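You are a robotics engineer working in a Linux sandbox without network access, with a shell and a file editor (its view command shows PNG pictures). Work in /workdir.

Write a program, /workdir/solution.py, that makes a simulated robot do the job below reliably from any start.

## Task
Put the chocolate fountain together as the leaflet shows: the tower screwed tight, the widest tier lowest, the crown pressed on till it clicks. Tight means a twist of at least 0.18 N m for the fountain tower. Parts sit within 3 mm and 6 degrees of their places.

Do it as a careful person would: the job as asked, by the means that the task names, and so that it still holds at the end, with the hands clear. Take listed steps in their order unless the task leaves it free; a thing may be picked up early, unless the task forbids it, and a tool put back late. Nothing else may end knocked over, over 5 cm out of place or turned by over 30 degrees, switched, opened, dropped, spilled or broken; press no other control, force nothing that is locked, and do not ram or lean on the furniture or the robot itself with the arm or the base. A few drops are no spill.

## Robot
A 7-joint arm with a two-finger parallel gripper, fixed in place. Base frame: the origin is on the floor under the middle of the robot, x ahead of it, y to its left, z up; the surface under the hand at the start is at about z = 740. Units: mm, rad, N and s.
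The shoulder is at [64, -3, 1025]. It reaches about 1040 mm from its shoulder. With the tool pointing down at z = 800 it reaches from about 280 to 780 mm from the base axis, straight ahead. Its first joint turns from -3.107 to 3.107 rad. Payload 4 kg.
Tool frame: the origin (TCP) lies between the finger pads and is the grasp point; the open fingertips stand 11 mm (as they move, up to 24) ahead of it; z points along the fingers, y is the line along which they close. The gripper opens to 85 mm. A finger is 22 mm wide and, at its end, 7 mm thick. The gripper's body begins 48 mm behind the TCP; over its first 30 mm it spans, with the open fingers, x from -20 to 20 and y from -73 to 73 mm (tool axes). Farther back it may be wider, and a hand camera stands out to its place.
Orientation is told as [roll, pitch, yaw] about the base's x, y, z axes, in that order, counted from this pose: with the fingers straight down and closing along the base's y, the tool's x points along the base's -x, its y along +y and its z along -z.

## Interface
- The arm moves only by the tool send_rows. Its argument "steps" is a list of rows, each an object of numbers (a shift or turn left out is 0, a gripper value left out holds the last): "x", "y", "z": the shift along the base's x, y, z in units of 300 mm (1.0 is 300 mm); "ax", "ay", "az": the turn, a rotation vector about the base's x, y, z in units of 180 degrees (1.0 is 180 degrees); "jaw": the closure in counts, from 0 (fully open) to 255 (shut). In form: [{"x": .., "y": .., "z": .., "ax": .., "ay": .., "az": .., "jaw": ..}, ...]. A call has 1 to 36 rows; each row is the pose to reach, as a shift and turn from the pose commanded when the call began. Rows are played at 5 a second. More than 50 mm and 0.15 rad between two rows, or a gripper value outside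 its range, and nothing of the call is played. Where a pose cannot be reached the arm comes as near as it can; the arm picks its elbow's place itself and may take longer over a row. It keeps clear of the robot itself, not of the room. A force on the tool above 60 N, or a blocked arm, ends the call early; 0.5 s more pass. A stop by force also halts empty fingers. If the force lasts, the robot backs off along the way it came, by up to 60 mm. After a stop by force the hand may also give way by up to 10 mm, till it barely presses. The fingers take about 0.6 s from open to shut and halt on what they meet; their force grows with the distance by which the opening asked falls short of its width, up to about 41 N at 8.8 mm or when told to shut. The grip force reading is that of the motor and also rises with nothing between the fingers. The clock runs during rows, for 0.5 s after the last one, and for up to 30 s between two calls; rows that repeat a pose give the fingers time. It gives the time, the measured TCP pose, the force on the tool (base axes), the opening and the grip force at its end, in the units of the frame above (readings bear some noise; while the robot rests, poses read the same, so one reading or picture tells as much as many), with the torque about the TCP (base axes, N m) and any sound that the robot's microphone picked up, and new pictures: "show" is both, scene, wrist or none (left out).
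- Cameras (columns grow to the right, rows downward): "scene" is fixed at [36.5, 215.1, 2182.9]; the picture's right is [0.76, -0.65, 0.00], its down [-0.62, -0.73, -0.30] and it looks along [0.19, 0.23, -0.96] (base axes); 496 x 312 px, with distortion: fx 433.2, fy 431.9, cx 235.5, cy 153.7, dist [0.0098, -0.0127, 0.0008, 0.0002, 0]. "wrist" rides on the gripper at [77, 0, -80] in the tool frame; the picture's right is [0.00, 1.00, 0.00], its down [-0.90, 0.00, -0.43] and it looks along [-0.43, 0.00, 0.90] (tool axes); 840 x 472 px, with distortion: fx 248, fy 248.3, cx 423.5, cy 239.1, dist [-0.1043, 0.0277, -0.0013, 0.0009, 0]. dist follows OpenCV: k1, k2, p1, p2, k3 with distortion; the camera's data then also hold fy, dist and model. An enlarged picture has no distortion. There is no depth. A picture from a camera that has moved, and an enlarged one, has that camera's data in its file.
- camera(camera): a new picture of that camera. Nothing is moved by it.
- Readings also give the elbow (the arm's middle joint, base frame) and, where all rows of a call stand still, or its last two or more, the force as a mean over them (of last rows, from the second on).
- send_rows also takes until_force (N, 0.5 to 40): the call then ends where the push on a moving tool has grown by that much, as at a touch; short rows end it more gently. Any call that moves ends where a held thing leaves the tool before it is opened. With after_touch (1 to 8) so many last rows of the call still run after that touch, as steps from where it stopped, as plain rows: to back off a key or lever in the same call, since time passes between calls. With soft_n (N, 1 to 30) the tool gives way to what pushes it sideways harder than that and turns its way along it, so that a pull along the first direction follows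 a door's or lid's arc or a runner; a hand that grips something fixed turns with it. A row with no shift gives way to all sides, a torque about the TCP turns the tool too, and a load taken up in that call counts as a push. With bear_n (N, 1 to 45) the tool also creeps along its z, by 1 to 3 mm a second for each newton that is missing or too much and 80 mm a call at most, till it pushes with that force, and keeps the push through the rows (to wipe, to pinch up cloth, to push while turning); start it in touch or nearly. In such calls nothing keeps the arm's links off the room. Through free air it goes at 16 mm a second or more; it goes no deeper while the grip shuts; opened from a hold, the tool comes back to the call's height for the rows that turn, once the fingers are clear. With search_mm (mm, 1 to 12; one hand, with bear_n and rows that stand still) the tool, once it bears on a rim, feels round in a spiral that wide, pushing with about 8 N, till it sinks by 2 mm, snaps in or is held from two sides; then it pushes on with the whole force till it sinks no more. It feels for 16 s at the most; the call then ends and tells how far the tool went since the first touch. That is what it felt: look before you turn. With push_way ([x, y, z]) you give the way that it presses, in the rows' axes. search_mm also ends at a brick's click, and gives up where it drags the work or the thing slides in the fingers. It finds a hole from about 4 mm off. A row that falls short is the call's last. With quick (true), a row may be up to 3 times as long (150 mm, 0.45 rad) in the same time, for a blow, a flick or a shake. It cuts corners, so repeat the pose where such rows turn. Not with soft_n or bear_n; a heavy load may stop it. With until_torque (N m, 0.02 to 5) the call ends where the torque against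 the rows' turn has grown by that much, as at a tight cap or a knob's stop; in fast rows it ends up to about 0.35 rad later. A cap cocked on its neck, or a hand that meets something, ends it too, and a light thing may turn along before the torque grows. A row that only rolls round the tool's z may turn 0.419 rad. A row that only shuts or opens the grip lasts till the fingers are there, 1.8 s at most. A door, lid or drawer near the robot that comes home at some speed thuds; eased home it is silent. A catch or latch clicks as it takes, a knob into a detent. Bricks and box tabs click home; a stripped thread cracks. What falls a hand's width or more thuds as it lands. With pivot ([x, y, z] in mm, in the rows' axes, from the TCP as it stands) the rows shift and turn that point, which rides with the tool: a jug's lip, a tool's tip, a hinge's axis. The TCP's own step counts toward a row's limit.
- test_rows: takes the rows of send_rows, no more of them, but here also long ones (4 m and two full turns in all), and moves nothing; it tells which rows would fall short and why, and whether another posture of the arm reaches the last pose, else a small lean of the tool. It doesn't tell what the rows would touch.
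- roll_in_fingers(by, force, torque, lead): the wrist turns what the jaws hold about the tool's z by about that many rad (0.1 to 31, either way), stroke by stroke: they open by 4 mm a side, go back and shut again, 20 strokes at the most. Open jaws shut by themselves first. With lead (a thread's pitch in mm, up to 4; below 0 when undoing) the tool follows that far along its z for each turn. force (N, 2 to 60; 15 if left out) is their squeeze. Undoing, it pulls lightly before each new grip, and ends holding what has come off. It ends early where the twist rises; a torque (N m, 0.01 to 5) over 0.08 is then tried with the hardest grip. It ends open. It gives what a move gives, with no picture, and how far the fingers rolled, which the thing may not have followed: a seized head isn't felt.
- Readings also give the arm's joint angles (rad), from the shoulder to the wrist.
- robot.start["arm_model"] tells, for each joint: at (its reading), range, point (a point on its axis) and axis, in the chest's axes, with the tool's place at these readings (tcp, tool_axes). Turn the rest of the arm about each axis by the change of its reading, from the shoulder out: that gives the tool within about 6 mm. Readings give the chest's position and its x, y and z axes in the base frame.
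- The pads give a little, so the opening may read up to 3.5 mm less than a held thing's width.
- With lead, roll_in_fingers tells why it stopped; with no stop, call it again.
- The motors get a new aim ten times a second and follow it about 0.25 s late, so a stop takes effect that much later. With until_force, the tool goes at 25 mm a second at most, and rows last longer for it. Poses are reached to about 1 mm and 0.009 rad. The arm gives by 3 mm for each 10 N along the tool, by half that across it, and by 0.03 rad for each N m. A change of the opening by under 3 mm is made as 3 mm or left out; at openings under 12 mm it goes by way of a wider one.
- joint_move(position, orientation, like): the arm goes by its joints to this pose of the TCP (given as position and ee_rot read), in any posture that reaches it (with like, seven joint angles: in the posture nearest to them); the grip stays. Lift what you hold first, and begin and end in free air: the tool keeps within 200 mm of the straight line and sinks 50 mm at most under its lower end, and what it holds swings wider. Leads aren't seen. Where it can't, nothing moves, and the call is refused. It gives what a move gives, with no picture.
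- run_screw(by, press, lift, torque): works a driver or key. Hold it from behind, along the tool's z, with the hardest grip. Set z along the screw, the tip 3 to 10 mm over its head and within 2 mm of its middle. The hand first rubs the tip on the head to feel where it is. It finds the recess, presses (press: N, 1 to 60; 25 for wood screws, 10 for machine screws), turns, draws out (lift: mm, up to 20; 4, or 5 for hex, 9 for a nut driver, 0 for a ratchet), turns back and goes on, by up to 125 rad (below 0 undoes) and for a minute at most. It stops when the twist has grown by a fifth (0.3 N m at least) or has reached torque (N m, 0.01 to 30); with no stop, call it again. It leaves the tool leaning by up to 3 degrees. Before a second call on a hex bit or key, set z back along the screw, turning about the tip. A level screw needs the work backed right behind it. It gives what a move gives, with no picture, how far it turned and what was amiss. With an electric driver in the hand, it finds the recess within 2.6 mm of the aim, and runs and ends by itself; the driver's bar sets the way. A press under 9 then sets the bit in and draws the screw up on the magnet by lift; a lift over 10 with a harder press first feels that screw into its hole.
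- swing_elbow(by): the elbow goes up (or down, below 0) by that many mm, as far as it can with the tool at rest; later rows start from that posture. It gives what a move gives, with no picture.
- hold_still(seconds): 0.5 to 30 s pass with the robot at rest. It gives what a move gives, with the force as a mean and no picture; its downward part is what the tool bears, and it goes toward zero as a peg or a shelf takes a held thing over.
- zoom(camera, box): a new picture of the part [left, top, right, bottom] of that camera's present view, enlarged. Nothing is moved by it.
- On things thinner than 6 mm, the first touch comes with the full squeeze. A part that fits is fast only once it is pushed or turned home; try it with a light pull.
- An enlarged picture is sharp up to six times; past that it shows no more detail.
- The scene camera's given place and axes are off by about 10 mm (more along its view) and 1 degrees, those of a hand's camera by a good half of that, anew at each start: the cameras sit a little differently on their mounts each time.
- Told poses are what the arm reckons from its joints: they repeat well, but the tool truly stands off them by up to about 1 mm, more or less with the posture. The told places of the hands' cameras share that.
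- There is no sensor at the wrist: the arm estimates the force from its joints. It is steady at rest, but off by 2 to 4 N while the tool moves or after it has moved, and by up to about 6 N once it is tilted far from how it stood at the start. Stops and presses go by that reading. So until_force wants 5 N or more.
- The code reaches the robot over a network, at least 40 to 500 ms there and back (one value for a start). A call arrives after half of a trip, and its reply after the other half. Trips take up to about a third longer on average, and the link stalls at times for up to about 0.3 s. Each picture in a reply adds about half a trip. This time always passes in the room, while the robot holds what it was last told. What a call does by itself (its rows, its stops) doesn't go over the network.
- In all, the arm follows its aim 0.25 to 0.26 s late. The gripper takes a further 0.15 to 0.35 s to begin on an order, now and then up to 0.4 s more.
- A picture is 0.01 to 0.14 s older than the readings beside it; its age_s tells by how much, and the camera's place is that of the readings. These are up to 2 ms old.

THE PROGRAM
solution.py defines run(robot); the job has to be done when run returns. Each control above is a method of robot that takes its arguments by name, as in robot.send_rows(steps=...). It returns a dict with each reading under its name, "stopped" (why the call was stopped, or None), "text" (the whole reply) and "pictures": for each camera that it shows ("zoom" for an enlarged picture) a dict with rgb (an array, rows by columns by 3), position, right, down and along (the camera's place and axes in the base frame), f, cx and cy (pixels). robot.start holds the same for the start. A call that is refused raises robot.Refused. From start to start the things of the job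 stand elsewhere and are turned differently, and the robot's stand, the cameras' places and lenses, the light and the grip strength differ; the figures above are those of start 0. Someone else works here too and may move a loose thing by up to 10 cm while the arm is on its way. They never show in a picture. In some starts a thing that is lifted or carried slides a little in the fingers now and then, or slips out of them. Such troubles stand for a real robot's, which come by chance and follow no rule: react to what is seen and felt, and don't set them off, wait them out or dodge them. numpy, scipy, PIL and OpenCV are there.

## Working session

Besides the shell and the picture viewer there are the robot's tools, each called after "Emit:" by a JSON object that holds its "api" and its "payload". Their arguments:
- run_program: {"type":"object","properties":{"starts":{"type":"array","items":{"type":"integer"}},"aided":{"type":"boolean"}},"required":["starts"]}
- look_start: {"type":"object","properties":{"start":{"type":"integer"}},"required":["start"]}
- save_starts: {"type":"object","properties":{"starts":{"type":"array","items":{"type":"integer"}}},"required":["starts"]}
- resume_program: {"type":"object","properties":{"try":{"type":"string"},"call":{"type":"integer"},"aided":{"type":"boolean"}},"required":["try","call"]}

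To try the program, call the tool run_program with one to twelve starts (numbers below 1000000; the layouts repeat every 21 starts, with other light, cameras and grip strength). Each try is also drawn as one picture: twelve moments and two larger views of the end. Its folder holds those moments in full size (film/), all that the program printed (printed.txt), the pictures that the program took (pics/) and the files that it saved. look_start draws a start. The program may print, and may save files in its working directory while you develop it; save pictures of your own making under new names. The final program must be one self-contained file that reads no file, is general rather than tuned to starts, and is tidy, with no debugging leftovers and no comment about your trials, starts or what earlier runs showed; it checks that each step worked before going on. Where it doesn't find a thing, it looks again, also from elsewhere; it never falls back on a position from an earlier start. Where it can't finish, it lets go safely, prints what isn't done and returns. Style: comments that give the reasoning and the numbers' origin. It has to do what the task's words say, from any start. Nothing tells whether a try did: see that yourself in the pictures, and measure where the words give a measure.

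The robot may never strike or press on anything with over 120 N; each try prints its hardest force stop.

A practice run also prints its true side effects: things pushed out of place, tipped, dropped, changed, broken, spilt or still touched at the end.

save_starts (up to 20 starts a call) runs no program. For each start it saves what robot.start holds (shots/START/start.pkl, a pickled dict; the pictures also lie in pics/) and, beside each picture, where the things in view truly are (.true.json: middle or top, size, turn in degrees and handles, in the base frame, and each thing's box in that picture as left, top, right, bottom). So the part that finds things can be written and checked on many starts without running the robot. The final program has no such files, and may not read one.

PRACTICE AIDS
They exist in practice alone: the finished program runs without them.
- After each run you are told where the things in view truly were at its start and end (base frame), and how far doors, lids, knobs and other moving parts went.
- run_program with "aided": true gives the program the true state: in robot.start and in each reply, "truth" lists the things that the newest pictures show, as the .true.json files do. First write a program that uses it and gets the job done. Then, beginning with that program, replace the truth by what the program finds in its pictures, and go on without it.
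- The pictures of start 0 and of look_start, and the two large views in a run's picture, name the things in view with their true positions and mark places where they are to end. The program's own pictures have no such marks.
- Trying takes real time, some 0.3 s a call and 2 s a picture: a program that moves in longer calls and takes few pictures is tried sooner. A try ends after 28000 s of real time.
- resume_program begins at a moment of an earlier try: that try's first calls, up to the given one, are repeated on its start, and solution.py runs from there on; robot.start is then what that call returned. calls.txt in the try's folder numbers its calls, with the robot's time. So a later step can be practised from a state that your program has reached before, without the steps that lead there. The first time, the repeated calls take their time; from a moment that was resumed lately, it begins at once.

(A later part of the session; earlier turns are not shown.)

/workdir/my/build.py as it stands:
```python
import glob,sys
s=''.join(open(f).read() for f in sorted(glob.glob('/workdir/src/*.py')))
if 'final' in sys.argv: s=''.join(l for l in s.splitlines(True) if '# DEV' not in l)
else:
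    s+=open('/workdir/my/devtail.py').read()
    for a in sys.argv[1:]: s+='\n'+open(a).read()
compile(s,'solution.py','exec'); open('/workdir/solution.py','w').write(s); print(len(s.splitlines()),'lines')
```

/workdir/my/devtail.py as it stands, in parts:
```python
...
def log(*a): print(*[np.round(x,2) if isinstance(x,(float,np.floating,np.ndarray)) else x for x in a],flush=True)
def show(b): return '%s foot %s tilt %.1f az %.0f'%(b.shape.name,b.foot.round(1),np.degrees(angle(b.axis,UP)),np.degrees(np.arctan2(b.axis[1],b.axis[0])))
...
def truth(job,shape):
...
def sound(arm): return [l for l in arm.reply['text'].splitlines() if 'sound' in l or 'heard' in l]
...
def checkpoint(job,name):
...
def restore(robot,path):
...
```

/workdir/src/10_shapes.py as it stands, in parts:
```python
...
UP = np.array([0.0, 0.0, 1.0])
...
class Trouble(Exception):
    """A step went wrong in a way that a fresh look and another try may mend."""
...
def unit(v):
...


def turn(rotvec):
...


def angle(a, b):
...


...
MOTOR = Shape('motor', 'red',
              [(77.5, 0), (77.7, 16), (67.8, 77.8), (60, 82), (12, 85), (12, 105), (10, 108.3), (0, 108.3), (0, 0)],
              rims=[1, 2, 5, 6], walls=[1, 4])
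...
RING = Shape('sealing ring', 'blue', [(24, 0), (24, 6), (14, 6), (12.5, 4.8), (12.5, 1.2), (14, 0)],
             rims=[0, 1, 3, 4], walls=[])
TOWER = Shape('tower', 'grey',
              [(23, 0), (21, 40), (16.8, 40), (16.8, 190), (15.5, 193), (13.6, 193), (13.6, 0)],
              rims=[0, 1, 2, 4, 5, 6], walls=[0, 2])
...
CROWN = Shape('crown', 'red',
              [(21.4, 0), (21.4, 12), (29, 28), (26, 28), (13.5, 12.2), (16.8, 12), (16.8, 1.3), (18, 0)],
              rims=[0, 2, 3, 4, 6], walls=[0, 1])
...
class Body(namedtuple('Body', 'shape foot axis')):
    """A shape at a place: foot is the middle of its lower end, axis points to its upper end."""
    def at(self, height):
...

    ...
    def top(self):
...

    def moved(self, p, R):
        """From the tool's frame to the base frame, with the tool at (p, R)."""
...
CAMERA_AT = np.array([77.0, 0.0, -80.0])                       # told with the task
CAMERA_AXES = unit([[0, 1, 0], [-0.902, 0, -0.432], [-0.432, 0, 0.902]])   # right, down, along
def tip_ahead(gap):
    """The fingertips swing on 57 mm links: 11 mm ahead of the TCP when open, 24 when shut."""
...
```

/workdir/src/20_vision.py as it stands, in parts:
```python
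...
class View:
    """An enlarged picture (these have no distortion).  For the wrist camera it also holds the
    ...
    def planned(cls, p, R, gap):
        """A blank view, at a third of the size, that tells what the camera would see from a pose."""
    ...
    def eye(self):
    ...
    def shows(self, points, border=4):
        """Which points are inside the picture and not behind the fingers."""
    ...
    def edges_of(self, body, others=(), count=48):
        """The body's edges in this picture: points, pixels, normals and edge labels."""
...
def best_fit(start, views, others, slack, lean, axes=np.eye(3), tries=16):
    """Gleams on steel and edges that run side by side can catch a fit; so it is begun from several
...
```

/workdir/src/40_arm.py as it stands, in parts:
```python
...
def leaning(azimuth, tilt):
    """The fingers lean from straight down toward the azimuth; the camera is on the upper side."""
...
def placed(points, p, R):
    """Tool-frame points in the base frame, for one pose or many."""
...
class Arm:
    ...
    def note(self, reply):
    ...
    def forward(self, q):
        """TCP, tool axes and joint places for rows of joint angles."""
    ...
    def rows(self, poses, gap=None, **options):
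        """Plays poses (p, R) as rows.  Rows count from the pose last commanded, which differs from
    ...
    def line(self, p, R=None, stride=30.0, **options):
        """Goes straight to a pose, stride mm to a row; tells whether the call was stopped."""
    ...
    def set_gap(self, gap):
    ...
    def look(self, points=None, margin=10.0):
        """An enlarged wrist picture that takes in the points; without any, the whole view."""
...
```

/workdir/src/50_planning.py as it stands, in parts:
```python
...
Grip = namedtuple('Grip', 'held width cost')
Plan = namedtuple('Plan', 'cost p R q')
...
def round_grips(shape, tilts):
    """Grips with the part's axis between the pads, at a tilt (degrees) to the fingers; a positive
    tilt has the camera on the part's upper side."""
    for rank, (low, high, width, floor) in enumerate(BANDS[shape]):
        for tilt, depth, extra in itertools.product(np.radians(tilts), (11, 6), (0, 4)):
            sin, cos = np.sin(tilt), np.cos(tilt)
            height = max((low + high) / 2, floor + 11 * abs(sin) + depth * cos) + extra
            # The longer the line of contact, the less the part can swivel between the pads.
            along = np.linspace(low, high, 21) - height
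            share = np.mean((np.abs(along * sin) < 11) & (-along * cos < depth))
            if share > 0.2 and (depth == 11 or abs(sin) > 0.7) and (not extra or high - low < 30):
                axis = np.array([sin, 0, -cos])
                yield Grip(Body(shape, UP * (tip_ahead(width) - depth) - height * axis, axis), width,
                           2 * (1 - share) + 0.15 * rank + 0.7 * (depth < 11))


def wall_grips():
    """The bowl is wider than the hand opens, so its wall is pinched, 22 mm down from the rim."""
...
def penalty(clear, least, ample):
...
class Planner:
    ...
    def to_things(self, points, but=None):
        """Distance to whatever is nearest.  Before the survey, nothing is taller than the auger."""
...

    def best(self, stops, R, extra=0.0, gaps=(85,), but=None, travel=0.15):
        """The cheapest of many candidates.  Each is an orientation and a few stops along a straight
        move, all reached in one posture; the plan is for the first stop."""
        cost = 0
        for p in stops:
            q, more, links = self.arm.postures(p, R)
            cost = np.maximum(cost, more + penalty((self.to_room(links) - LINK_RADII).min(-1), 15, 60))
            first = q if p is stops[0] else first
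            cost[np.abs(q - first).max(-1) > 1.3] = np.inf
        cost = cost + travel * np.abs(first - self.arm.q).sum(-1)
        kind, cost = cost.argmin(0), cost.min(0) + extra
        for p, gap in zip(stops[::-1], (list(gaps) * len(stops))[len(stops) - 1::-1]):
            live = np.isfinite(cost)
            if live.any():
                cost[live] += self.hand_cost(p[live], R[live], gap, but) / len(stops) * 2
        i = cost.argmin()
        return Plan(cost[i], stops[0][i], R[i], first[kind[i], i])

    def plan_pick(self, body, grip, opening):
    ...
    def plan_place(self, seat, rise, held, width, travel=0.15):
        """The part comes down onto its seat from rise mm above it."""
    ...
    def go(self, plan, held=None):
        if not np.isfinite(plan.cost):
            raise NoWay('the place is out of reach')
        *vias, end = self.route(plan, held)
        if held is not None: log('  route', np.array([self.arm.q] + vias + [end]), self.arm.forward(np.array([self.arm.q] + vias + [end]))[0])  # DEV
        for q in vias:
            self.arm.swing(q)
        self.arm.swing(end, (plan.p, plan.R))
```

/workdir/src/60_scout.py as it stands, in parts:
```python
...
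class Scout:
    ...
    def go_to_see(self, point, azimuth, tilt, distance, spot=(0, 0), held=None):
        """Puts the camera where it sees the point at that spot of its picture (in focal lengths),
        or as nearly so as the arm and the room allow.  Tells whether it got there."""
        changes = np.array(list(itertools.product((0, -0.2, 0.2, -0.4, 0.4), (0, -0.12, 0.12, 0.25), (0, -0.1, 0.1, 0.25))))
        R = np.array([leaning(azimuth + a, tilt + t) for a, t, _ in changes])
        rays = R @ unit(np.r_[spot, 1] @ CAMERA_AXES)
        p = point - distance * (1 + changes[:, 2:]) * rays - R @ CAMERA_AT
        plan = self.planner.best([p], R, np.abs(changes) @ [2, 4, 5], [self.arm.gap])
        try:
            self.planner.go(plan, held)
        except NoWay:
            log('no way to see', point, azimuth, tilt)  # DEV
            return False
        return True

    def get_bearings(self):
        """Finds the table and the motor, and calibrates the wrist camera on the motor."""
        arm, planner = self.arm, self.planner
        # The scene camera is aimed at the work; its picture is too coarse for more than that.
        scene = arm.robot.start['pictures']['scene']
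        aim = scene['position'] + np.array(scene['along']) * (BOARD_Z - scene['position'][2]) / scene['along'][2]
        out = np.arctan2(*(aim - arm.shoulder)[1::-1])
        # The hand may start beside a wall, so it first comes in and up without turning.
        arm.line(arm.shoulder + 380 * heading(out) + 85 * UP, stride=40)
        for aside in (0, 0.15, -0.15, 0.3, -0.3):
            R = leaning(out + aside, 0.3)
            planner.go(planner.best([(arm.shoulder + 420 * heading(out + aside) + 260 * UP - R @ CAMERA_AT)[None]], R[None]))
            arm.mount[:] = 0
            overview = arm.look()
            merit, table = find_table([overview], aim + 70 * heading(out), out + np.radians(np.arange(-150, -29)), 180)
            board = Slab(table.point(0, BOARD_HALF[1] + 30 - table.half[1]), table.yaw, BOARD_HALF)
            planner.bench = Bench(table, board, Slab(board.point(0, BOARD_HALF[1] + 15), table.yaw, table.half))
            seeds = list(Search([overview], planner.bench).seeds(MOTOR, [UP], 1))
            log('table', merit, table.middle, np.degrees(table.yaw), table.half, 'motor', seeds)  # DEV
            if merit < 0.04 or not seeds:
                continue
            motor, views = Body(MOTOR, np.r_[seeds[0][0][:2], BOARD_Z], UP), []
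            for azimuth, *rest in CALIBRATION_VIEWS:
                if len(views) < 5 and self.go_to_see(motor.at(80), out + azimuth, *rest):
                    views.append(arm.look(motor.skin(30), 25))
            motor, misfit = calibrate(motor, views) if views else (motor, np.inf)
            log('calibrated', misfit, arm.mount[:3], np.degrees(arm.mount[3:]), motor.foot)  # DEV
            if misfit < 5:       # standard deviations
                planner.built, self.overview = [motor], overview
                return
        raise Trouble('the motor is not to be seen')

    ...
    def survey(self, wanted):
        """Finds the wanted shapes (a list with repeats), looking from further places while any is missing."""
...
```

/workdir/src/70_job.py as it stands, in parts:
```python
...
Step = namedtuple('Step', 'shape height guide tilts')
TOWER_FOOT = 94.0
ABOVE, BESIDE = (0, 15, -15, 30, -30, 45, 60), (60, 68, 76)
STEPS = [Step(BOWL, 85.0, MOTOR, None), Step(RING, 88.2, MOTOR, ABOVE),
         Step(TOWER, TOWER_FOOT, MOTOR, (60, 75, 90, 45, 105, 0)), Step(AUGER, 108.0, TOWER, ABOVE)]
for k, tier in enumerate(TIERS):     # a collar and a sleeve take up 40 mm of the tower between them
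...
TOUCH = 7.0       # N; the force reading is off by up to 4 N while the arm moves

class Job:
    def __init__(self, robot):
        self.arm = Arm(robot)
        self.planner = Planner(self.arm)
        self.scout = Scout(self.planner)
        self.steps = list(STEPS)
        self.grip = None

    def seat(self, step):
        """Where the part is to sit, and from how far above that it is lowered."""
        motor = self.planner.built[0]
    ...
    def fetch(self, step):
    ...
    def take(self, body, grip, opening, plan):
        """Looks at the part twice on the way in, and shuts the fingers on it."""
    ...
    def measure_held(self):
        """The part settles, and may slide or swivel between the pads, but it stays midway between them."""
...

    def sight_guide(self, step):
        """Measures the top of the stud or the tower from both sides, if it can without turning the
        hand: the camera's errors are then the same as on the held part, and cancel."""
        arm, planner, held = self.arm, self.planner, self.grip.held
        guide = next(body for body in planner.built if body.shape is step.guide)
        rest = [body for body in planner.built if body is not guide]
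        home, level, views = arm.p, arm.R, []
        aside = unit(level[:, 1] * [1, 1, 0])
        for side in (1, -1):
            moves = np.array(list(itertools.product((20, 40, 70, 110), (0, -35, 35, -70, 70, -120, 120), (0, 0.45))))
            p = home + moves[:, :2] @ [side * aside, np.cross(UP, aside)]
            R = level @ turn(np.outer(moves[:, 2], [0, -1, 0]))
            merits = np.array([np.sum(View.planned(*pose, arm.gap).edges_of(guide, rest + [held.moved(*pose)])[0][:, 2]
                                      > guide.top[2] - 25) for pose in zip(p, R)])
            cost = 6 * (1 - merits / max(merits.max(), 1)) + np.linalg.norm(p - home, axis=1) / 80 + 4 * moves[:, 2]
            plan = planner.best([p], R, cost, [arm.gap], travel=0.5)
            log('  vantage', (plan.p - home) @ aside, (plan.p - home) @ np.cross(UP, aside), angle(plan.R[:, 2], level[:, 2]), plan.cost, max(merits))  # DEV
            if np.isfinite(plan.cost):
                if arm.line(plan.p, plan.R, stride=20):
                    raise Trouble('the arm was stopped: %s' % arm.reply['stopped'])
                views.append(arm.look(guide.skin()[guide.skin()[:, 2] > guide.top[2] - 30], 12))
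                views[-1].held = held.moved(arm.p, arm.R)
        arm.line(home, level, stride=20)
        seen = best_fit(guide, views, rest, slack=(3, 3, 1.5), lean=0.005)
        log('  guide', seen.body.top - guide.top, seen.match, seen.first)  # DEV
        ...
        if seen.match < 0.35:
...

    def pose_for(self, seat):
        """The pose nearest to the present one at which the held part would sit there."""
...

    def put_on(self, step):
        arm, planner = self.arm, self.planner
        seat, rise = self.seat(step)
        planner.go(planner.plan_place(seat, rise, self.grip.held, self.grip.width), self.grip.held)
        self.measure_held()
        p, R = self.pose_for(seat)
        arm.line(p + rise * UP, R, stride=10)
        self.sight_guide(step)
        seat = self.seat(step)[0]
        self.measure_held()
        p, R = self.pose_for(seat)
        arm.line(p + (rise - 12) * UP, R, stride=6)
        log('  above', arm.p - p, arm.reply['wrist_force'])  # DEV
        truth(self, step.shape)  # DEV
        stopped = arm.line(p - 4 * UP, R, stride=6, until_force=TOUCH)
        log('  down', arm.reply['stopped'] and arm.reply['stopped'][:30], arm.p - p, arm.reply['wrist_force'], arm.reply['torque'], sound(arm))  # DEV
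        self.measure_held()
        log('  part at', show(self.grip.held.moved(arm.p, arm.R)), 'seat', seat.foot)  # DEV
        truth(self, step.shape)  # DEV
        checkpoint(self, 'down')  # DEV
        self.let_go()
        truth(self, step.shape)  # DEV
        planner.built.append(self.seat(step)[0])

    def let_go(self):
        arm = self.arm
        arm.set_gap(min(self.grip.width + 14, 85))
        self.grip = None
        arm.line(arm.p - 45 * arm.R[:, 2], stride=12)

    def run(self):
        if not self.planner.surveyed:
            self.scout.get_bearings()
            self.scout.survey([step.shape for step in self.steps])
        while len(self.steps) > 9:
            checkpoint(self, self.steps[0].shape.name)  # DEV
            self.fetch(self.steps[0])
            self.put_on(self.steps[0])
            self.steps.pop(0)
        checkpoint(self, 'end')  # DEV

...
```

View /workdir/my/m.png

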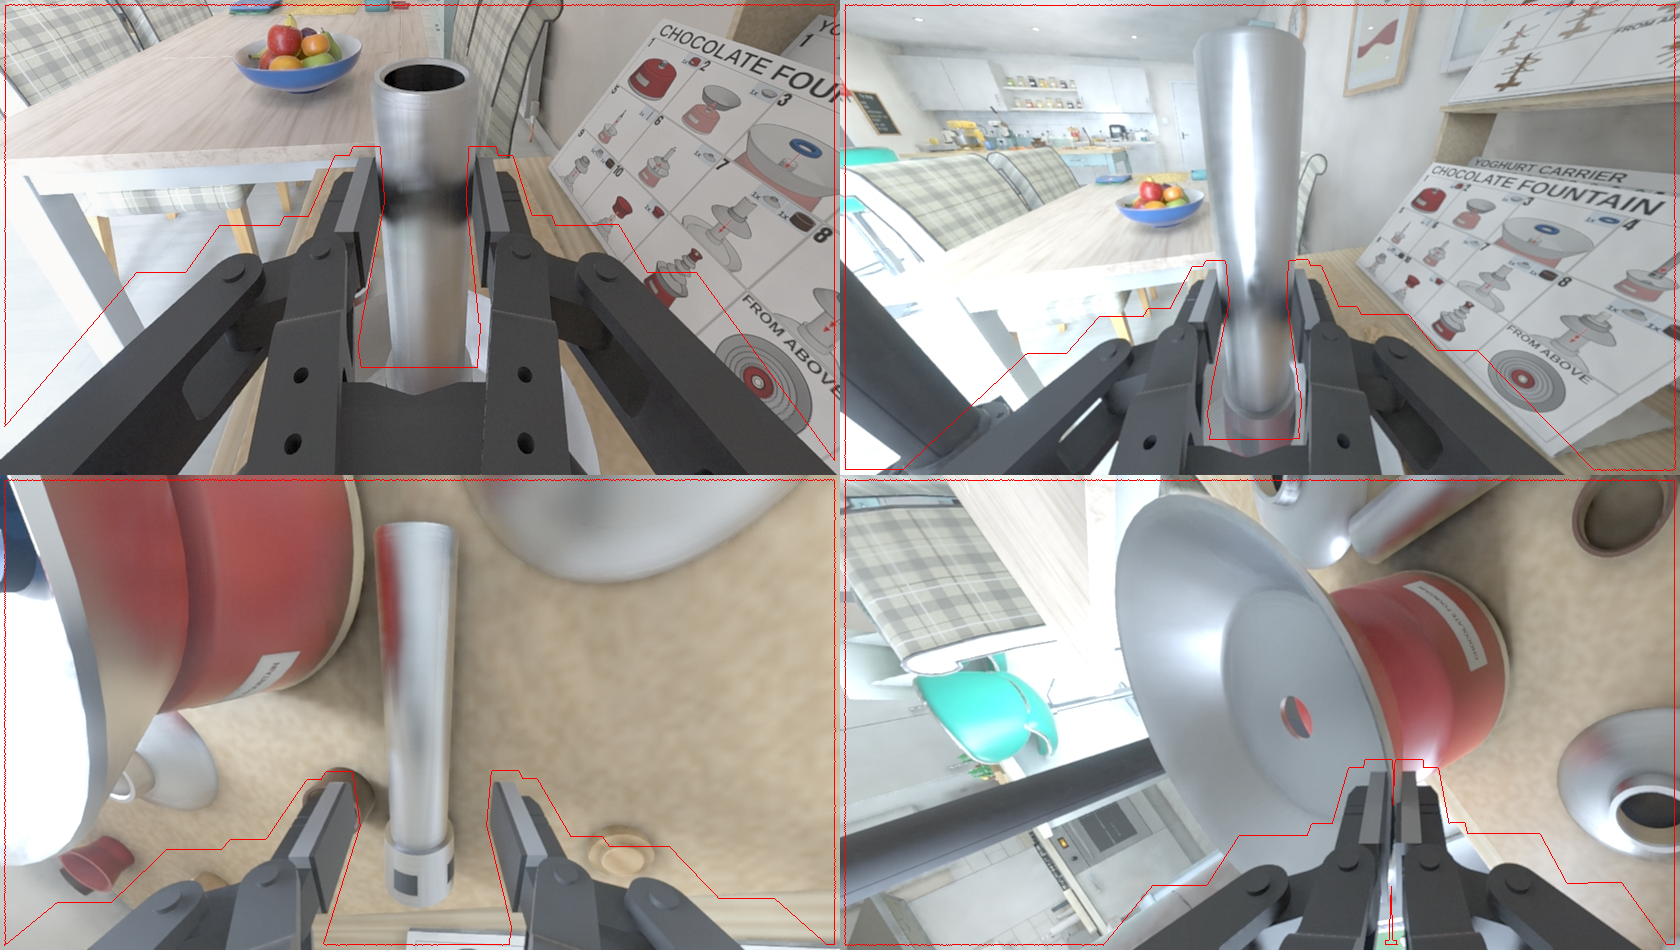

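```bash
cd /workdir && python3 - <<'EOF'
p='/workdir/src/50_planning.py'; s=open(p).read()
s=s.replace('''    def best(self, stops, R, extra=0.0, gaps=(85,), but=None, travel=0.15):''','''    def held_cost(self, p, R, held):
        return 0.0 if held is None else penalty(self.to_things(placed(held.skin(20), p, R)).min(-1), 12, 20)

    def best(self, stops, R, extra=0.0, gaps=(85,), but=None, travel=0.15):''',1)
s=s.replace('''                axis = np.array([sin, 0, -cos])
                yield Grip(Body(shape, UP * (tip_ahead(width) - depth) - height * axis, axis), width,
                           2 * (1 - share) + 0.15 * rank + 0.7 * (depth < 11))
''','''                axis = np.array([sin, 0, -cos])
                held = Body(shape, UP * (tip_ahead(width) - depth) - height * axis, axis)
                # The foot has to find its seat, so the camera had better see it.
                blind = shape is TOWER and not View.planned(np.zeros(3), np.eye(3), width).shows(held.at(-10)[None])[0]
                yield Grip(held, width, 2 * (1 - share) + 0.15 * rank + 0.7 * (depth < 11) + blind)
''',1)
open(p,'w').write(s)

p='/workdir/src/60_scout.py'; s=open(p).read()
s=s.replace('''        p = point - distance * (1 + changes[:, 2:]) * rays - R @ CAMERA_AT
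        plan = self.planner.best([p], R, np.abs(changes) @ [2, 4, 5], [self.arm.gap])
        try:
            self.planner.go(plan, held)
        except NoWay:
            log('no way to see', point, azimuth, tilt)  # DEV
            return False
        return True
''','''        p = point - distance * (1 + changes[:, 2:]) * rays - R @ CAMERA_AT
        return self.go_to_best(p, R, np.abs(changes) @ [2, 4, 5], held, 0.15)

    def go_to_best(self, p, R, cost, held, travel):
        planner = self.planner
        try:
            planner.go(planner.best([p], R, cost + planner.held_cost(p, R, held), [self.arm.gap], travel=travel), held)
        except NoWay:
            log('no way to see', p[0])  # DEV
            return False
        return True

    def sight(self, body, others, held=None):
        """Close views of the body's top from two sides.  If it can, the hand doesn't turn for them:
        the camera's errors are then the same as on a held part, and cancel."""
        arm, views = self.arm, []
        home, level, aside = arm.p, arm.R, unit(arm.R[:, 1] * [1, 1, 0])
        turned = np.array([leaning(a, tilt) for a in np.arange(12) * np.pi / 6 for tilt in (0.3, 0.8)])
        for side in (1, -1):
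            shifts = np.array(list(itertools.product((20, 40, 70, 110), (0, -35, 35, -70, 70, -120, 120))))
            rays = turned @ unit(np.array([0.55 * side, -0.35, 1]) @ CAMERA_AXES)
            p = np.vstack([home + shifts @ [side * aside, np.cross(UP, aside)]]
                          + [body.top - distance * rays - turned @ CAMERA_AT for distance in (240, 340)])
            R = np.array([level] * len(shifts) + 2 * list(turned))
            counts = []
            for pose in zip(p, R):
                view = View.planned(*pose, arm.gap)
                view.held = held and held.moved(*pose)
                counts.append(np.sum(view.edges_of(body, others)[0][:, 2] > body.top[2] - 25))
            share = np.array(counts) / max(*counts, 1)
            cost = np.r_[np.linalg.norm(shifts, axis=1) / 80, np.repeat([3, 3.5], len(turned))] + 6 * (1 - share)
            if self.go_to_best(p, R, np.where(share > 0.4, cost, np.inf), held, 0.5):
                log('  vantage', (arm.p - home) @ aside, (arm.p - home) @ np.cross(UP, aside), angle(arm.R[:, 2], level[:, 2]), max(counts))  # DEV
                skin = body.skin()
                views.append(arm.look(skin[skin[:, 2] > body.top[2] - 30], 12))
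                views[-1].held = held and held.moved(arm.p, arm.R)
        if not views:
            raise Trouble('there is no place from which to see the %s' % body.shape.name)
        return views
''',1)
open(p,'w').write(s)

p='/workdir/src/70_job.py'; s=open(p).read()
i=s.index('    def sight_guide'); j=s.index("        seen = best_fit(guide")
s=s[:i]+'''    def sight_guide(self, step):
        """Measures where the stud or the tower stands, and comes back."""
        arm, planner = self.arm, self.planner
        guide = next(body for body in planner.built if body.shape is step.guide)
        rest = [body for body in planner.built if body is not guide]
        home = Plan(0, arm.p, arm.R, arm.q)
        views = self.scout.sight(guide, rest, self.grip.held)
        planner.go(home, self.grip.held)
'''+s[j:]
s=s.replace('''        p, R = self.pose_for(seat)
        arm.line(p + rise * UP, R, stride=10)
''','''        p, R = self.pose_for(seat)
        arm.line(p + rise * UP, R, stride=10)
''')
open(p,'w').write(s)
p='/workdir/src/50_planning.py'; s=open(p).read()
s=s.replace("        if held is not None: log('  route', np.array([self.arm.q] + vias + [end]), self.arm.forward(np.array([self.arm.q] + vias + [end]))[0])  # DEV\n","        if held is not None and vias: log('  route', len(vias), np.abs(np.diff([self.arm.q] + vias + [end], axis=0)).sum(0))  # DEV\n")
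open(p,'w').write(s)
EOF
cat > my/res.py <<'EOF'
def run(robot):
    job=restore(robot,open('/workdir/my/resume.txt').read().strip())
    job.run()
EOF
echo /workdir/runs/018_start3/state_092.pkl > my/resume.txt; python3 my/build.py my/res.py; sed -n 90,94p runs/018_start3/calls.txt
```

```text
1467 lines
90 150.7 s send_rows
91 152.0 s send_rows
92 152.1 s camera
93 154.1 s send_rows
94 156.7 s joint_move
```

Emit:
{"api": "resume_program", "payload": {"try": "018_start3", "call": 92, "aided": true}}

```text
start 3: the program ran to its end; ended at 198 s after 31 calls; force stops 0; side effects: none; picture: runs/019_start3/film.png
truly, at the start (base frame, mm): fountain motor middle [283.0, 304.0, 806.0], turned 136.0 degrees; fountain bowl middle [199.0, 646.0, 773.0], turned -45.0 degrees; sealing ring middle [347.0, 575.0, 763.0], turned -45.0 degrees; spiral auger middle [605.0, 310.0, 853.0], turned -45.0 degrees; widest tier middle [169.0, 453.0, 770.0], turned -45.0 degrees; spacer sleeve middle [698.0, 150.0, 758.0], turned 98.0 degrees; wide tier middle [460.0, 250.0, 769.0], turned -126.0 degrees; spacer sleeve middle [405.0, 407.0, 763.0], turned 2.0 degrees; narrow tier middle [50.0, 547.0, 768.0], turned -45.0 degrees; spacer sleeve middle [758.0, 241.0, 758.0], turned 34.0 degrees; narrowest tier middle [535.0, 120.0, 767.0], turned 141.0 degrees; fountain tower middle [332.0, 442.0, 772.0], turned -157.0 degrees; fountain crown middle [629.0, 192.0, 766.0], turned 129.0 degrees; fountain board middle [358.0, 395.0, 766.0], turned -45.0 degrees
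truly, at the end (base frame, mm): fountain motor middle [283.0, 304.0, 806.0], turned 136.0 degrees; fountain bowl middle [282.0, 304.0, 858.0], turned -10.0 degrees; sealing ring middle [283.0, 304.0, 844.0], turned -51.0 degrees; spiral auger middle [605.0, 310.0, 853.0], turned -45.0 degrees; widest tier middle [169.0, 453.0, 770.0], turned -45.0 degrees; spacer sleeve middle [698.0, 150.0, 758.0], turned 98.0 degrees; wide tier middle [460.0, 250.0, 769.0], turned -126.0 degrees; spacer sleeve middle [405.0, 407.0, 763.0], turned 2.0 degrees; narrow tier middle [50.0, 547.0, 768.0], turned -45.0 degrees; spacer sleeve middle [758.0, 241.0, 758.0], turned 34.0 degrees; fountain tower middle [283.0, 304.0, 952.0], turned -57.0 degrees; fountain crown middle [629.0, 192.0, 766.0], turned 129.0 degrees; fountain board middle [358.0, 395.0, 766.0], turned -45.0 degrees
== checkpoint 92 tower t=152 real 51
grip tower 2.41 tilt 75.0 [-72.44   0.    31.36] open 51.6
  seen tower foot [422.5 475.8 775.8] tilt 91.3 az -158 moved [ 0.88 -3.21  0.9 ] 0.85 0.71
    [dbg 001 take]
  seen tower foot [422.4 475.6 775.9] tilt 91.5 az -158 moved [-0.03 -0.25 -0.24] 0.86 0.84
    [dbg 002 take]
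  gap 32.8 37.3 [2.3, -1.3, -0.1]
  route 1 [0.94 1.07 0.04 0.84 1.4  0.92 4.54]
  held [-1.47 -0.18  0.3 ] [ 0.04 -0.37  0.14] y -0.13 -0.0 0.84 0.71
    [dbg 003 held]
  vantage 19.88 0.17 0.0 54
  vantage -20.51 -0.05 0.0 54
  guide [-0.36  0.66  0.02] 0.77 0.0
    [dbg 004 guide]
  held [-0.71  0.    0.59] [0.   0.14 0.  ] y -0.12 -0.0 0.83 0.68
    [dbg 005 held]
  above [ 0.75 -0.15 42.32] [-3.9, 1.1, 3.6]
  TRUTH fountain motor [283.0, 304.0, 806.0] [752.0, 860.0] tilt 0 yaw 136.0
  TRUTH fountain tower [283.0, 304.0, 986.0] [889.0, 1083.0] tilt 0 yaw -57.0
  down stopped in row 8: the force on [ 0.35 -0.45  9.02] [-3.8, 0.5, 2.6] [-0.49, 0.04, -0.13] []
  held [ 0.69 -0.32 -0.66] [ 0.06 -0.22  0.21] y -0.08 0.0 0.82 0.95
    [dbg 006 held]
  part at tower foot [283.2 304.1 855.8] tilt 0.1 az 1 seat [283.23 304.15 846.  ]
  TRUTH fountain motor [283.0, 304.0, 806.0] [752.0, 860.0] tilt 0 yaw 136.0
  TRUTH fountain tower [283.0, 304.0, 952.0] [856.0, 1049.0] tilt 0 yaw -57.0
== checkpoint 120 down t=195 real 84
  TRUTH fountain motor [283.0, 304.0, 806.0] [752.0, 860.0] tilt 0 yaw 136.0
  TRUTH fountain tower [283.0, 304.0, 952.0] [856.0, 1049.0] tilt 0 yaw -57.0
== checkpoint 123 end t=198 real 86
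```

```bash
cd /workdir && cat > my/x1.py <<'EOF'
def run(robot):
    job=restore(robot,'/workdir/runs/019_start3/state_123.pkl'); arm,planner=job.arm,job.planner
    tower=planner.built.pop(); tower=tower._replace(foot=tower.foot+10*UP); planner.built.append(tower)
    grip=Grip(Body(TOWER,UP*(TOWER.height-12),-UP),33.6,0)
    plan=planner.plan_pick(tower,grip,60); log(plan)
    job.take(tower,grip,60,plan); truth(job,TOWER); checkpoint(job,'top')
    for k in range(3):
        r=arm.note(arm.robot.roll_in_fingers(by=9,force=25,torque=0.28,lead=3.3)); print(r['text']); truth(job,TOWER); checkpoint(job,'rolled')
        if r['stopped']: break
EOF
python3 my/build.py my/x1.py
```

```text
1473 lines
```

Emit:
{"api": "resume_program", "payload": {"try": "019_start3", "call": 123, "aided": true}}

```text
start 3: the program ran to its end; ended at 322 s after 19 calls; force stops 0; side effects: none; picture: runs/020_start3/film.png
truly, at the start (base frame, mm): fountain motor middle [283.0, 304.0, 806.0], turned 136.0 degrees; fountain bowl middle [199.0, 646.0, 773.0], turned -45.0 degrees; sealing ring middle [347.0, 575.0, 763.0], turned -45.0 degrees; spiral auger middle [605.0, 310.0, 853.0], turned -45.0 degrees; widest tier middle [169.0, 453.0, 770.0], turned -45.0 degrees; spacer sleeve middle [698.0, 150.0, 758.0], turned 98.0 degrees; wide tier middle [460.0, 250.0, 769.0], turned -126.0 degrees; spacer sleeve middle [405.0, 407.0, 763.0], turned 2.0 degrees; narrow tier middle [50.0, 547.0, 768.0], turned -45.0 degrees; spacer sleeve middle [758.0, 241.0, 758.0], turned 34.0 degrees; narrowest tier middle [535.0, 120.0, 767.0], turned 141.0 degrees; fountain tower middle [332.0, 442.0, 772.0], turned -157.0 degrees; fountain crown middle [629.0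, 192.0, 766.0], turned 129.0 degrees; fountain board middle [358.0, 395.0, 766.0], turned -45.0 degrees
truly, at the end (base frame, mm): fountain motor middle [282.0, 304.0, 806.0], turned 135.0 degrees; fountain bowl middle [282.0, 304.0, 858.0], turned -11.0 degrees; sealing ring middle [282.0, 304.0, 844.0], turned -52.0 degrees; spiral auger middle [605.0, 310.0, 853.0], turned -45.0 degrees; widest tier middle [169.0, 453.0, 770.0], turned -45.0 degrees; spacer sleeve middle [698.0, 150.0, 758.0], turned 98.0 degrees; wide tier middle [460.0, 250.0, 769.0], turned -126.0 degrees; spacer sleeve middle [405.0, 407.0, 763.0], turned 2.0 degrees; narrow tier middle [50.0, 547.0, 768.0], turned -45.0 degrees; spacer sleeve middle [758.0, 241.0, 758.0], turned 34.0 degrees; narrowest tier middle [535.0, 120.0, 767.0], turned 141.0 degrees; fountain tower middle [282.0, 304.0, 943.0], turned -66.0 degrees; fountain crown middle [629.0, 192.0, 766.0], turned 129.0 degrees; fountain board middle [358.0, 395.0, 766.0], turned -45.0 degrees
ion: [283.6, 304.1, 1096.8]
ee_rot: [0.002, -0.002, 0.522]
wrist_force: [2.4, -0.7, -0.8]
torque: [0.3, 0.45, 0.06]
finger_gap: 60.5
  seen tower foot [282.7 303.7 857.7] tilt 0.1 az 172 moved [-0.63 -0.48  1.66] 0.73 0.95
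    [dbg 001 take]
  seen tower foot [282.8 303.6 857.2] tilt 0.1 az 147 moved [ 0.09 -0.05 -0.44] 0.73 0.94
    [dbg 002 take]
  gap 33.9 37.2 [2.0, -2.0, 0.3]
  TRUTH fountain motor [283.0, 304.0, 806.0] [752.0, 860.0] tilt 0 yaw 136.0
  TRUTH fountain tower [283.0, 304.0, 952.0] [856.0, 1049.0] tilt 0 yaw -56.0
== checkpoint 136 top t=223 real 37
clock: 259.8
position: [282.9, 303.6, 1034.4]
ee_rot: [0.012, -0.003, -2.187]
wrist_force: [0.1, -0.1, -0.6]
mean force: [0.3, -0.18, -0.58]
torque: [0.23, 0.2, -0.05]
finger_gap: 51.2
grip_force: 0.0
joint angles: [0.878, 0.188, -0.08, 1.688, 0.03, 1.271, -0.012]
elbow: [114.0, 56.9, 1438.1]
chest position: [-0.0, -0.2, 1024.6]
chest axes: [[1.0, 0.0, 0.0], [0.0, 1.0, 0.0], [0.0, 0.0, 1.0]]
fingers rolled: 9.006
strokes: 4
  TRUTH fountain motor [283.0, 304.0, 806.0] [752.0, 860.0] tilt 0 yaw 136.0
  TRUTH fountain tower [283.0, 304.0, 948.0] [852.0, 1045.0] tilt 0 yaw 150.0
== checkpoint 138 rolled t=260 real 66
clock: 297.1
position: [283.0, 303.8, 1030.8]
ee_rot: [-0.012, 0.019, 1.372]
wrist_force: [2.8, 0.6, 0.0]
mean force: [2.68, 0.3, 0.08]
torque: [0.09, 0.5, -0.04]
finger_gap: 51.2
grip_force: 0.0
joint angles: [0.942, 0.195, -0.009, 1.689, 0.023, 1.269, -2.728]
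elbow: [112.1, 63.1, 1437.9]
chest position: [-0.0, -0.2, 1024.6]
chest axes: [[1.0, 0.0, 0.0], [0.0, 1.0, 0.0], [0.0, 0.0, 1.0]]
fingers rolled: 9.006
strokes: 4
  TRUTH fountain motor [283.0, 304.0, 806.0] [752.0, 860.0] tilt 0 yaw 136.0
  TRUTH fountain tower [283.0, 304.0, 944.0] [847.0, 1040.0] tilt 0 yaw -4.0
== checkpoint 140 rolled t=297 real 91
clock: 321.9
position: [284.0, 303.8, 1030.6]
ee_rot: [0.004, 0.004, -2.971]
wrist_force: [0.7, -0.1, 0.6]
mean force: [0.39, -0.51, 0.36]
torque: [-0.02, 0.26, 0.01]
finger_gap: 51.2
grip_force: 0.0
joint angles: [0.714, 0.202, -0.271, 1.691, 0.061, 1.257, -0.827]
elbow: [126.2, 50.0, 1437.0]
chest position: [-0.0, -0.2, 1024.6]
chest axes: [[1.0, 0.0, 0.0], [0.0, 1.0, 0.0], [0.0, 0.0, 1.0]]
fingers rolled: 1.065
strokes: 3
stopped: the twist at the wrist rose to the torque asked for
  TRUTH fountain motor [282.0, 304.0, 806.0] [752.0, 860.0] tilt 0 yaw 135.0
  TRUTH fountain tower [282.0, 304.0, 943.0] [847.0, 1040.0] tilt 0 yaw -66.0
== checkpoint 142 rolled t=322 real 115
```

```bash
cd /workdir && head -20 runs/020_start3/printed.txt; cat > my/x2.py <<'EOF'
def run(robot):
    job=restore(robot,'/workdir/runs/020_start3/state_142.pkl'); arm,planner=job.arm,job.planner
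    def tq(n):
        r=arm.note(arm.robot.hold_still(seconds=1)); T={t['name']:t for t in arm.robot.camera(camera='wrist')['truth']}
        log(n,r['torque'],r['wrist_force'],'q7',arm.q[6],r['ee_rot'][2],arm.gap,'motor',T['fountain motor']['yaw'],T['fountain motor']['centre'],'tower',T['fountain tower']['yaw'],T['fountain tower']['foot_top_z'],sound(arm))
    tq('open'); arm.set_gap(0); tq('shut')
    for k in range(10):
        arm.rows([(arm.p,turn(-UP*0.03)@arm.R)]); print(arm.reply['torque'],arm.reply['stopped'],sound(arm)); tq(k)
    arm.set_gap(50); tq('open')
EOF
python3 my/build.py my/x2.py
```

```text
Plan(cost=np.float64(1.1602706416280493), p=array([ 283.23,  304.15, 1097.  ]), R=array([[-0.87, -0.5 , -0.  ],
       [-0.5 ,  0.87, -0.  ],
       [ 0.  ,  0.  , -1.  ]]), q=array([ 0.94,  0.15,  0.  ,  1.52, -0.  ,  1.46,  2.73]))
  SWING [ 0.78  0.09  0.    1.44 -0.03  1.55  1.98] [ 0.94  0.15  0.    1.52 -0.    1.46  2.73] [ 0.84  0.16 -0.11  1.52  0.02  1.46  2.71] [ 283.23  304.15 1097.  ] [ 283.6  304.1 1096.8] [106.9, 45.1, 1439.8] clock: 215.9
position: [283.6, 304.1, 1096.8]
ee_rot: [0.002, -0.002, 0.522]
wrist_force: [2.4, -0.7, -0.8]
torque: [0.3, 0.45, 0.06]
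finger_gap: 60.5
  seen tower foot [282.7 303.7 857.7] tilt 0.1 az 172 moved [-0.63 -0.48  1.66] 0.73 0.95
    [dbg 001 take]
  seen tower foot [282.8 303.6 857.2] tilt 0.1 az 147 moved [ 0.09 -0.05 -0.44] 0.73 0.94
    [dbg 002 take]
  gap 33.9 37.2 [2.0, -2.0, 0.3]
  TRUTH fountain motor [283.0, 304.0, 806.0] [752.0, 860.0] tilt 0 yaw 136.0
  TRUTH fountain tower [283.0, 304.0, 952.0] [856.0, 1049.0] tilt 0 yaw -56.0
== checkpoint 136 top t=223 real 37
clock: 259.8
position: [282.9, 303.6, 1034.4]
ee_rot: [0.012, -0.003, -2.187]
1473 lines
```

Emit:
{"api": "resume_program", "payload": {"try": "020_start3", "call": 142, "aided": true}}

```text
start 3: the program ran to its end; ended at 354 s after 38 calls; force stops 0; side effects: none; picture: runs/021_start3/film.png
truly, at the start (base frame, mm): fountain motor middle [283.0, 304.0, 806.0], turned 136.0 degrees; fountain bowl middle [199.0, 646.0, 773.0], turned -45.0 degrees; sealing ring middle [347.0, 575.0, 763.0], turned -45.0 degrees; spiral auger middle [605.0, 310.0, 853.0], turned -45.0 degrees; widest tier middle [169.0, 453.0, 770.0], turned -45.0 degrees; spacer sleeve middle [698.0, 150.0, 758.0], turned 98.0 degrees; wide tier middle [460.0, 250.0, 769.0], turned -126.0 degrees; spacer sleeve middle [405.0, 407.0, 763.0], turned 2.0 degrees; narrow tier middle [50.0, 547.0, 768.0], turned -45.0 degrees; spacer sleeve middle [758.0, 241.0, 758.0], turned 34.0 degrees; narrowest tier middle [535.0, 120.0, 767.0], turned 141.0 degrees; fountain tower middle [332.0, 442.0, 772.0], turned -157.0 degrees; fountain crown middle [629.0, 192.0, 766.0], turned 129.0 degrees; fountain board middle [358.0, 395.0, 766.0], turned -45.0 degrees
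truly, at the end (base frame, mm): fountain motor middle [279.0, 305.0, 806.0], turned 130.0 degrees; fountain bowl middle [279.0, 305.0, 858.0], turned -16.0 degrees; sealing ring middle [279.0, 305.0, 844.0], turned -59.0 degrees; spiral auger middle [605.0, 310.0, 853.0], turned -45.0 degrees; widest tier middle [169.0, 453.0, 770.0], turned -45.0 degrees; spacer sleeve middle [698.0, 150.0, 758.0], turned 98.0 degrees; wide tier middle [460.0, 250.0, 769.0], turned -126.0 degrees; spacer sleeve middle [405.0, 407.0, 763.0], turned 2.0 degrees; narrow tier middle [50.0, 547.0, 768.0], turned -45.0 degrees; spacer sleeve middle [758.0, 241.0, 758.0], turned 34.0 degrees; narrowest tier middle [535.0, 120.0, 767.0], turned 141.0 degrees; fountain tower middle [279.0, 305.0, 943.0], turned -74.0 degrees; fountain crown middle [629.0, 192.0, 766.0], turned 129.0 degrees; fountain board middle [358.0, 395.0, 766.0], turned -45.0 degrees
open [-0.01, 0.25, 0.03] [0.7, -0.1, 0.6] q7 -0.83 -2.97 51.2 motor 135.0 [282.0, 304.0, 806.0] tower -66.0 [847.0, 1040.0] []
shut [0.0, 0.3, 0.02] [1.0, 0.0, 0.6] q7 -0.83 -2.97 32.8 motor 135.0 [282.0, 304.0, 806.0] tower -66.0 [847.0, 1040.0] []
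[0.16, 0.26, 0.38] None []
0 [0.15, 0.17, 0.28] [1.6, -1.8, 1.1] q7 -0.85 -3.0 32.8 motor 135.0 [282.0, 304.0, 806.0] tower -67.0 [847.0, 1040.0] []
[0.23, 0.35, 0.59] None []
1 [0.27, 0.33, 0.45] [2.7, -2.3, 0.5] q7 -0.87 -3.02 32.8 motor 135.0 [282.0, 304.0, 806.0] tower -67.0 [847.0, 1040.0] []
[0.15, 0.12, 0.61] None []
2 [0.14, 0.12, 0.45] [3.4, -2.7, 0.7] q7 -0.9 -3.05 32.8 motor 134.0 [281.0, 303.0, 806.0] tower -68.0 [847.0, 1040.0] []
[0.06, 0.45, 0.38] None []
3 [0.11, 0.31, 0.24] [2.0, -2.4, 0.0] q7 -0.94 -3.09 33.3 motor 133.0 [281.0, 303.0, 806.0] tower -70.0 [847.0, 1040.0] []
[-0.12, 0.35, 0.31] None []
4 [-0.1, 0.4, 0.28] [1.3, -1.8, 0.0] q7 -0.96 -3.11 33.3 motor 132.0 [280.0, 304.0, 806.0] tower -71.0 [847.0, 1040.0] []
[0.21, 0.29, 0.5] None []
5 [0.21, 0.3, 0.37] [-0.2, -3.4, 1.9] q7 -0.99 -3.14 33.3 motor 131.0 [280.0, 304.0, 806.0] tower -71.0 [847.0, 1040.0] []
[0.23, 0.25, 0.63] None []
6 [0.25, 0.23, 0.4] [-0.4, -3.6, 2.4] q7 -1.02 3.11 33.3 motor 131.0 [279.0, 304.0, 806.0] tower -72.0 [847.0, 1040.0] []
[0.18, 0.3, 0.53] None []
7 [0.15, 0.3, 0.43] [-0.9, -1.5, 1.8] q7 -1.05 3.08 33.6 motor 131.0 [279.0, 304.0, 806.0] tower -72.0 [847.0, 1040.0] []
[0.29, 0.26, 0.31] None []
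8 [0.35, 0.22, 0.21] [0.8, -2.7, 1.1] q7 -1.09 3.05 33.6 motor 130.0 [279.0, 305.0, 806.0] tower -73.0 [847.0, 1040.0] []
[0.42, 0.13, 0.44] None []
9 [0.38, 0.14, 0.32] [0.4, -3.1, 2.3] q7 -1.1 3.02 33.6 motor 130.0 [279.0, 305.0, 806.0] tower -74.0 [847.0, 1040.0] []
open [0.23, 0.32, -0.03] [1.3, -1.7, 1.8] q7 -1.12 3.01 49.9 motor 130.0 [279.0, 305.0, 806.0] tower -74.0 [847.0, 1040.0] []
```

```bash
cd /workdir && python3 - <<'EOF'
p='/workdir/src/70_job.py'; s=open(p).read()
s=s.replace('''TOWER_FOOT = 94.0
''','''TOWER_FOOT, THREAD, PITCH = 94.5, 9.5, 3.0      # screwed home, the tower stands on the ring
''')
s=s.replace("Step(TOWER, TOWER_FOOT, MOTOR,","Step(TOWER, TOWER_FOOT + THREAD, MOTOR,").replace("Step(RING, 88.2,","Step(RING, 88.5,")
i=s.index('    def put_on'); 
s=s[:i]+'''    def put_on(self, step):
        arm, planner = self.arm, self.planner
        seat, rise = self.seat(step)
        planner.go(planner.plan_place(seat, rise, self.grip.held, self.grip.width), self.grip.held)
        self.measure_held()
        p, R = self.pose_for(seat)
        arm.line(p + rise * UP, R, stride=10)
        self.sight_guide(step)
        seat = self.seat(step)[0]
        self.measure_held()
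        p, R = self.pose_for(seat)
        arm.line(p + (rise - 8) * UP, R, stride=4)
        log('  above', arm.p - p, arm.reply['wrist_force'])  # DEV
        truth(self, step.shape)  # DEV
        for attempt in range(3):
            arm.line(p - 5 * UP, R, stride=6, until_force=TOUCH)
            log('  down', arm.reply['stopped'] and arm.reply['stopped'][:30], arm.p - p, arm.reply['wrist_force'], arm.reply['torque'], sound(arm))  # DEV
            if arm.p[2] - p[2] < 3.5 or step.shape is CROWN:
                break
            truth(self, step.shape)  # DEV
            checkpoint(self, 'stuck')  # DEV
            arm.rows([(arm.p, arm.R)] * 5, bear_n=9, search_mm=3, push_way=[0, 0, -1])
            log('  search', arm.reply['text'][-400:], arm.p - p)  # DEV
            p[:2] = arm.p[:2]
        if step.shape is CROWN:
            truth(self, step.shape)  # DEV
            checkpoint(self, 'crown')  # DEV
            for force in (10, 16, 22, 28, 34):
                arm.line(arm.p - 16 * UP, R, stride=2, until_force=force)
                log('  press', force, arm.reply['stopped'], arm.p - p, arm.reply['wrist_force'], sound(arm), list(arm.reply))  # DEV
                if sound(arm):
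                    break
        self.measure_held()
        log('  part at', show(self.grip.held.moved(arm.p, arm.R)), 'seat', seat.foot)  # DEV
        self.let_go()
        truth(self, step.shape)  # DEV
        planner.built.append(self.seat(step)[0])

    def let_go(self):
        arm = self.arm
        arm.set_gap(min(self.grip.width + 14, 85))
        self.grip = None
        arm.line(arm.p - 45 * arm.R[:, 2], stride=12)

    def screw_tower(self):
        """The tower stands on its thread's start; it is taken anew from above and turned home."""
        arm, planner = self.arm, self.planner
        tower, grip = planner.built[-1], Grip(Body(TOWER, UP * (TOWER.height - 12), -UP), 33.6, 0)
        self.take(tower, grip, 60, planner.plan_pick(tower, grip, 60))
        for _ in range(4):
            arm.note(arm.robot.roll_in_fingers(by=10, force=25, torque=TIGHT, lead=PITCH))
            log('  rolled', arm.reply['fingers rolled'], arm.reply['stopped'], arm.p, sound(arm))  # DEV
            if arm.reply['stopped']:
                break
        self.let_go()
        truth(self, TOWER)  # DEV
        planner.built[-1] = tower._replace(foot=tower.foot - THREAD * UP)

    def run(self):
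        if not self.planner.surveyed:
            self.scout.get_bearings()
            self.scout.survey([step.shape for step in self.steps])
        while self.steps:
            checkpoint(self, self.steps[0].shape.name)  # DEV
            self.fetch(self.steps[0])
            self.put_on(self.steps[0])
            if self.steps[0].shape is TOWER:
                self.screw_tower()
            self.steps.pop(0)
        checkpoint(self, 'end')  # DEV


def run(robot):
    Job(robot).run()
'''
s=s.replace('''

class Job:''','''TIGHT = 0.3       # N m; well over the 0.18 asked for, and under the 0.45 at which the motor turns along


class Job:''',1)
open(p,'w').write(s)
EOF
sed -i "s/^def sound(arm).*/def sound(arm): return [l for l in arm.reply['text'].splitlines() if any(w in l for w in ('sound','heard','click','thud'))]/" my/devtail.py
python3 my/build.py
```

```text
1494 lines
```

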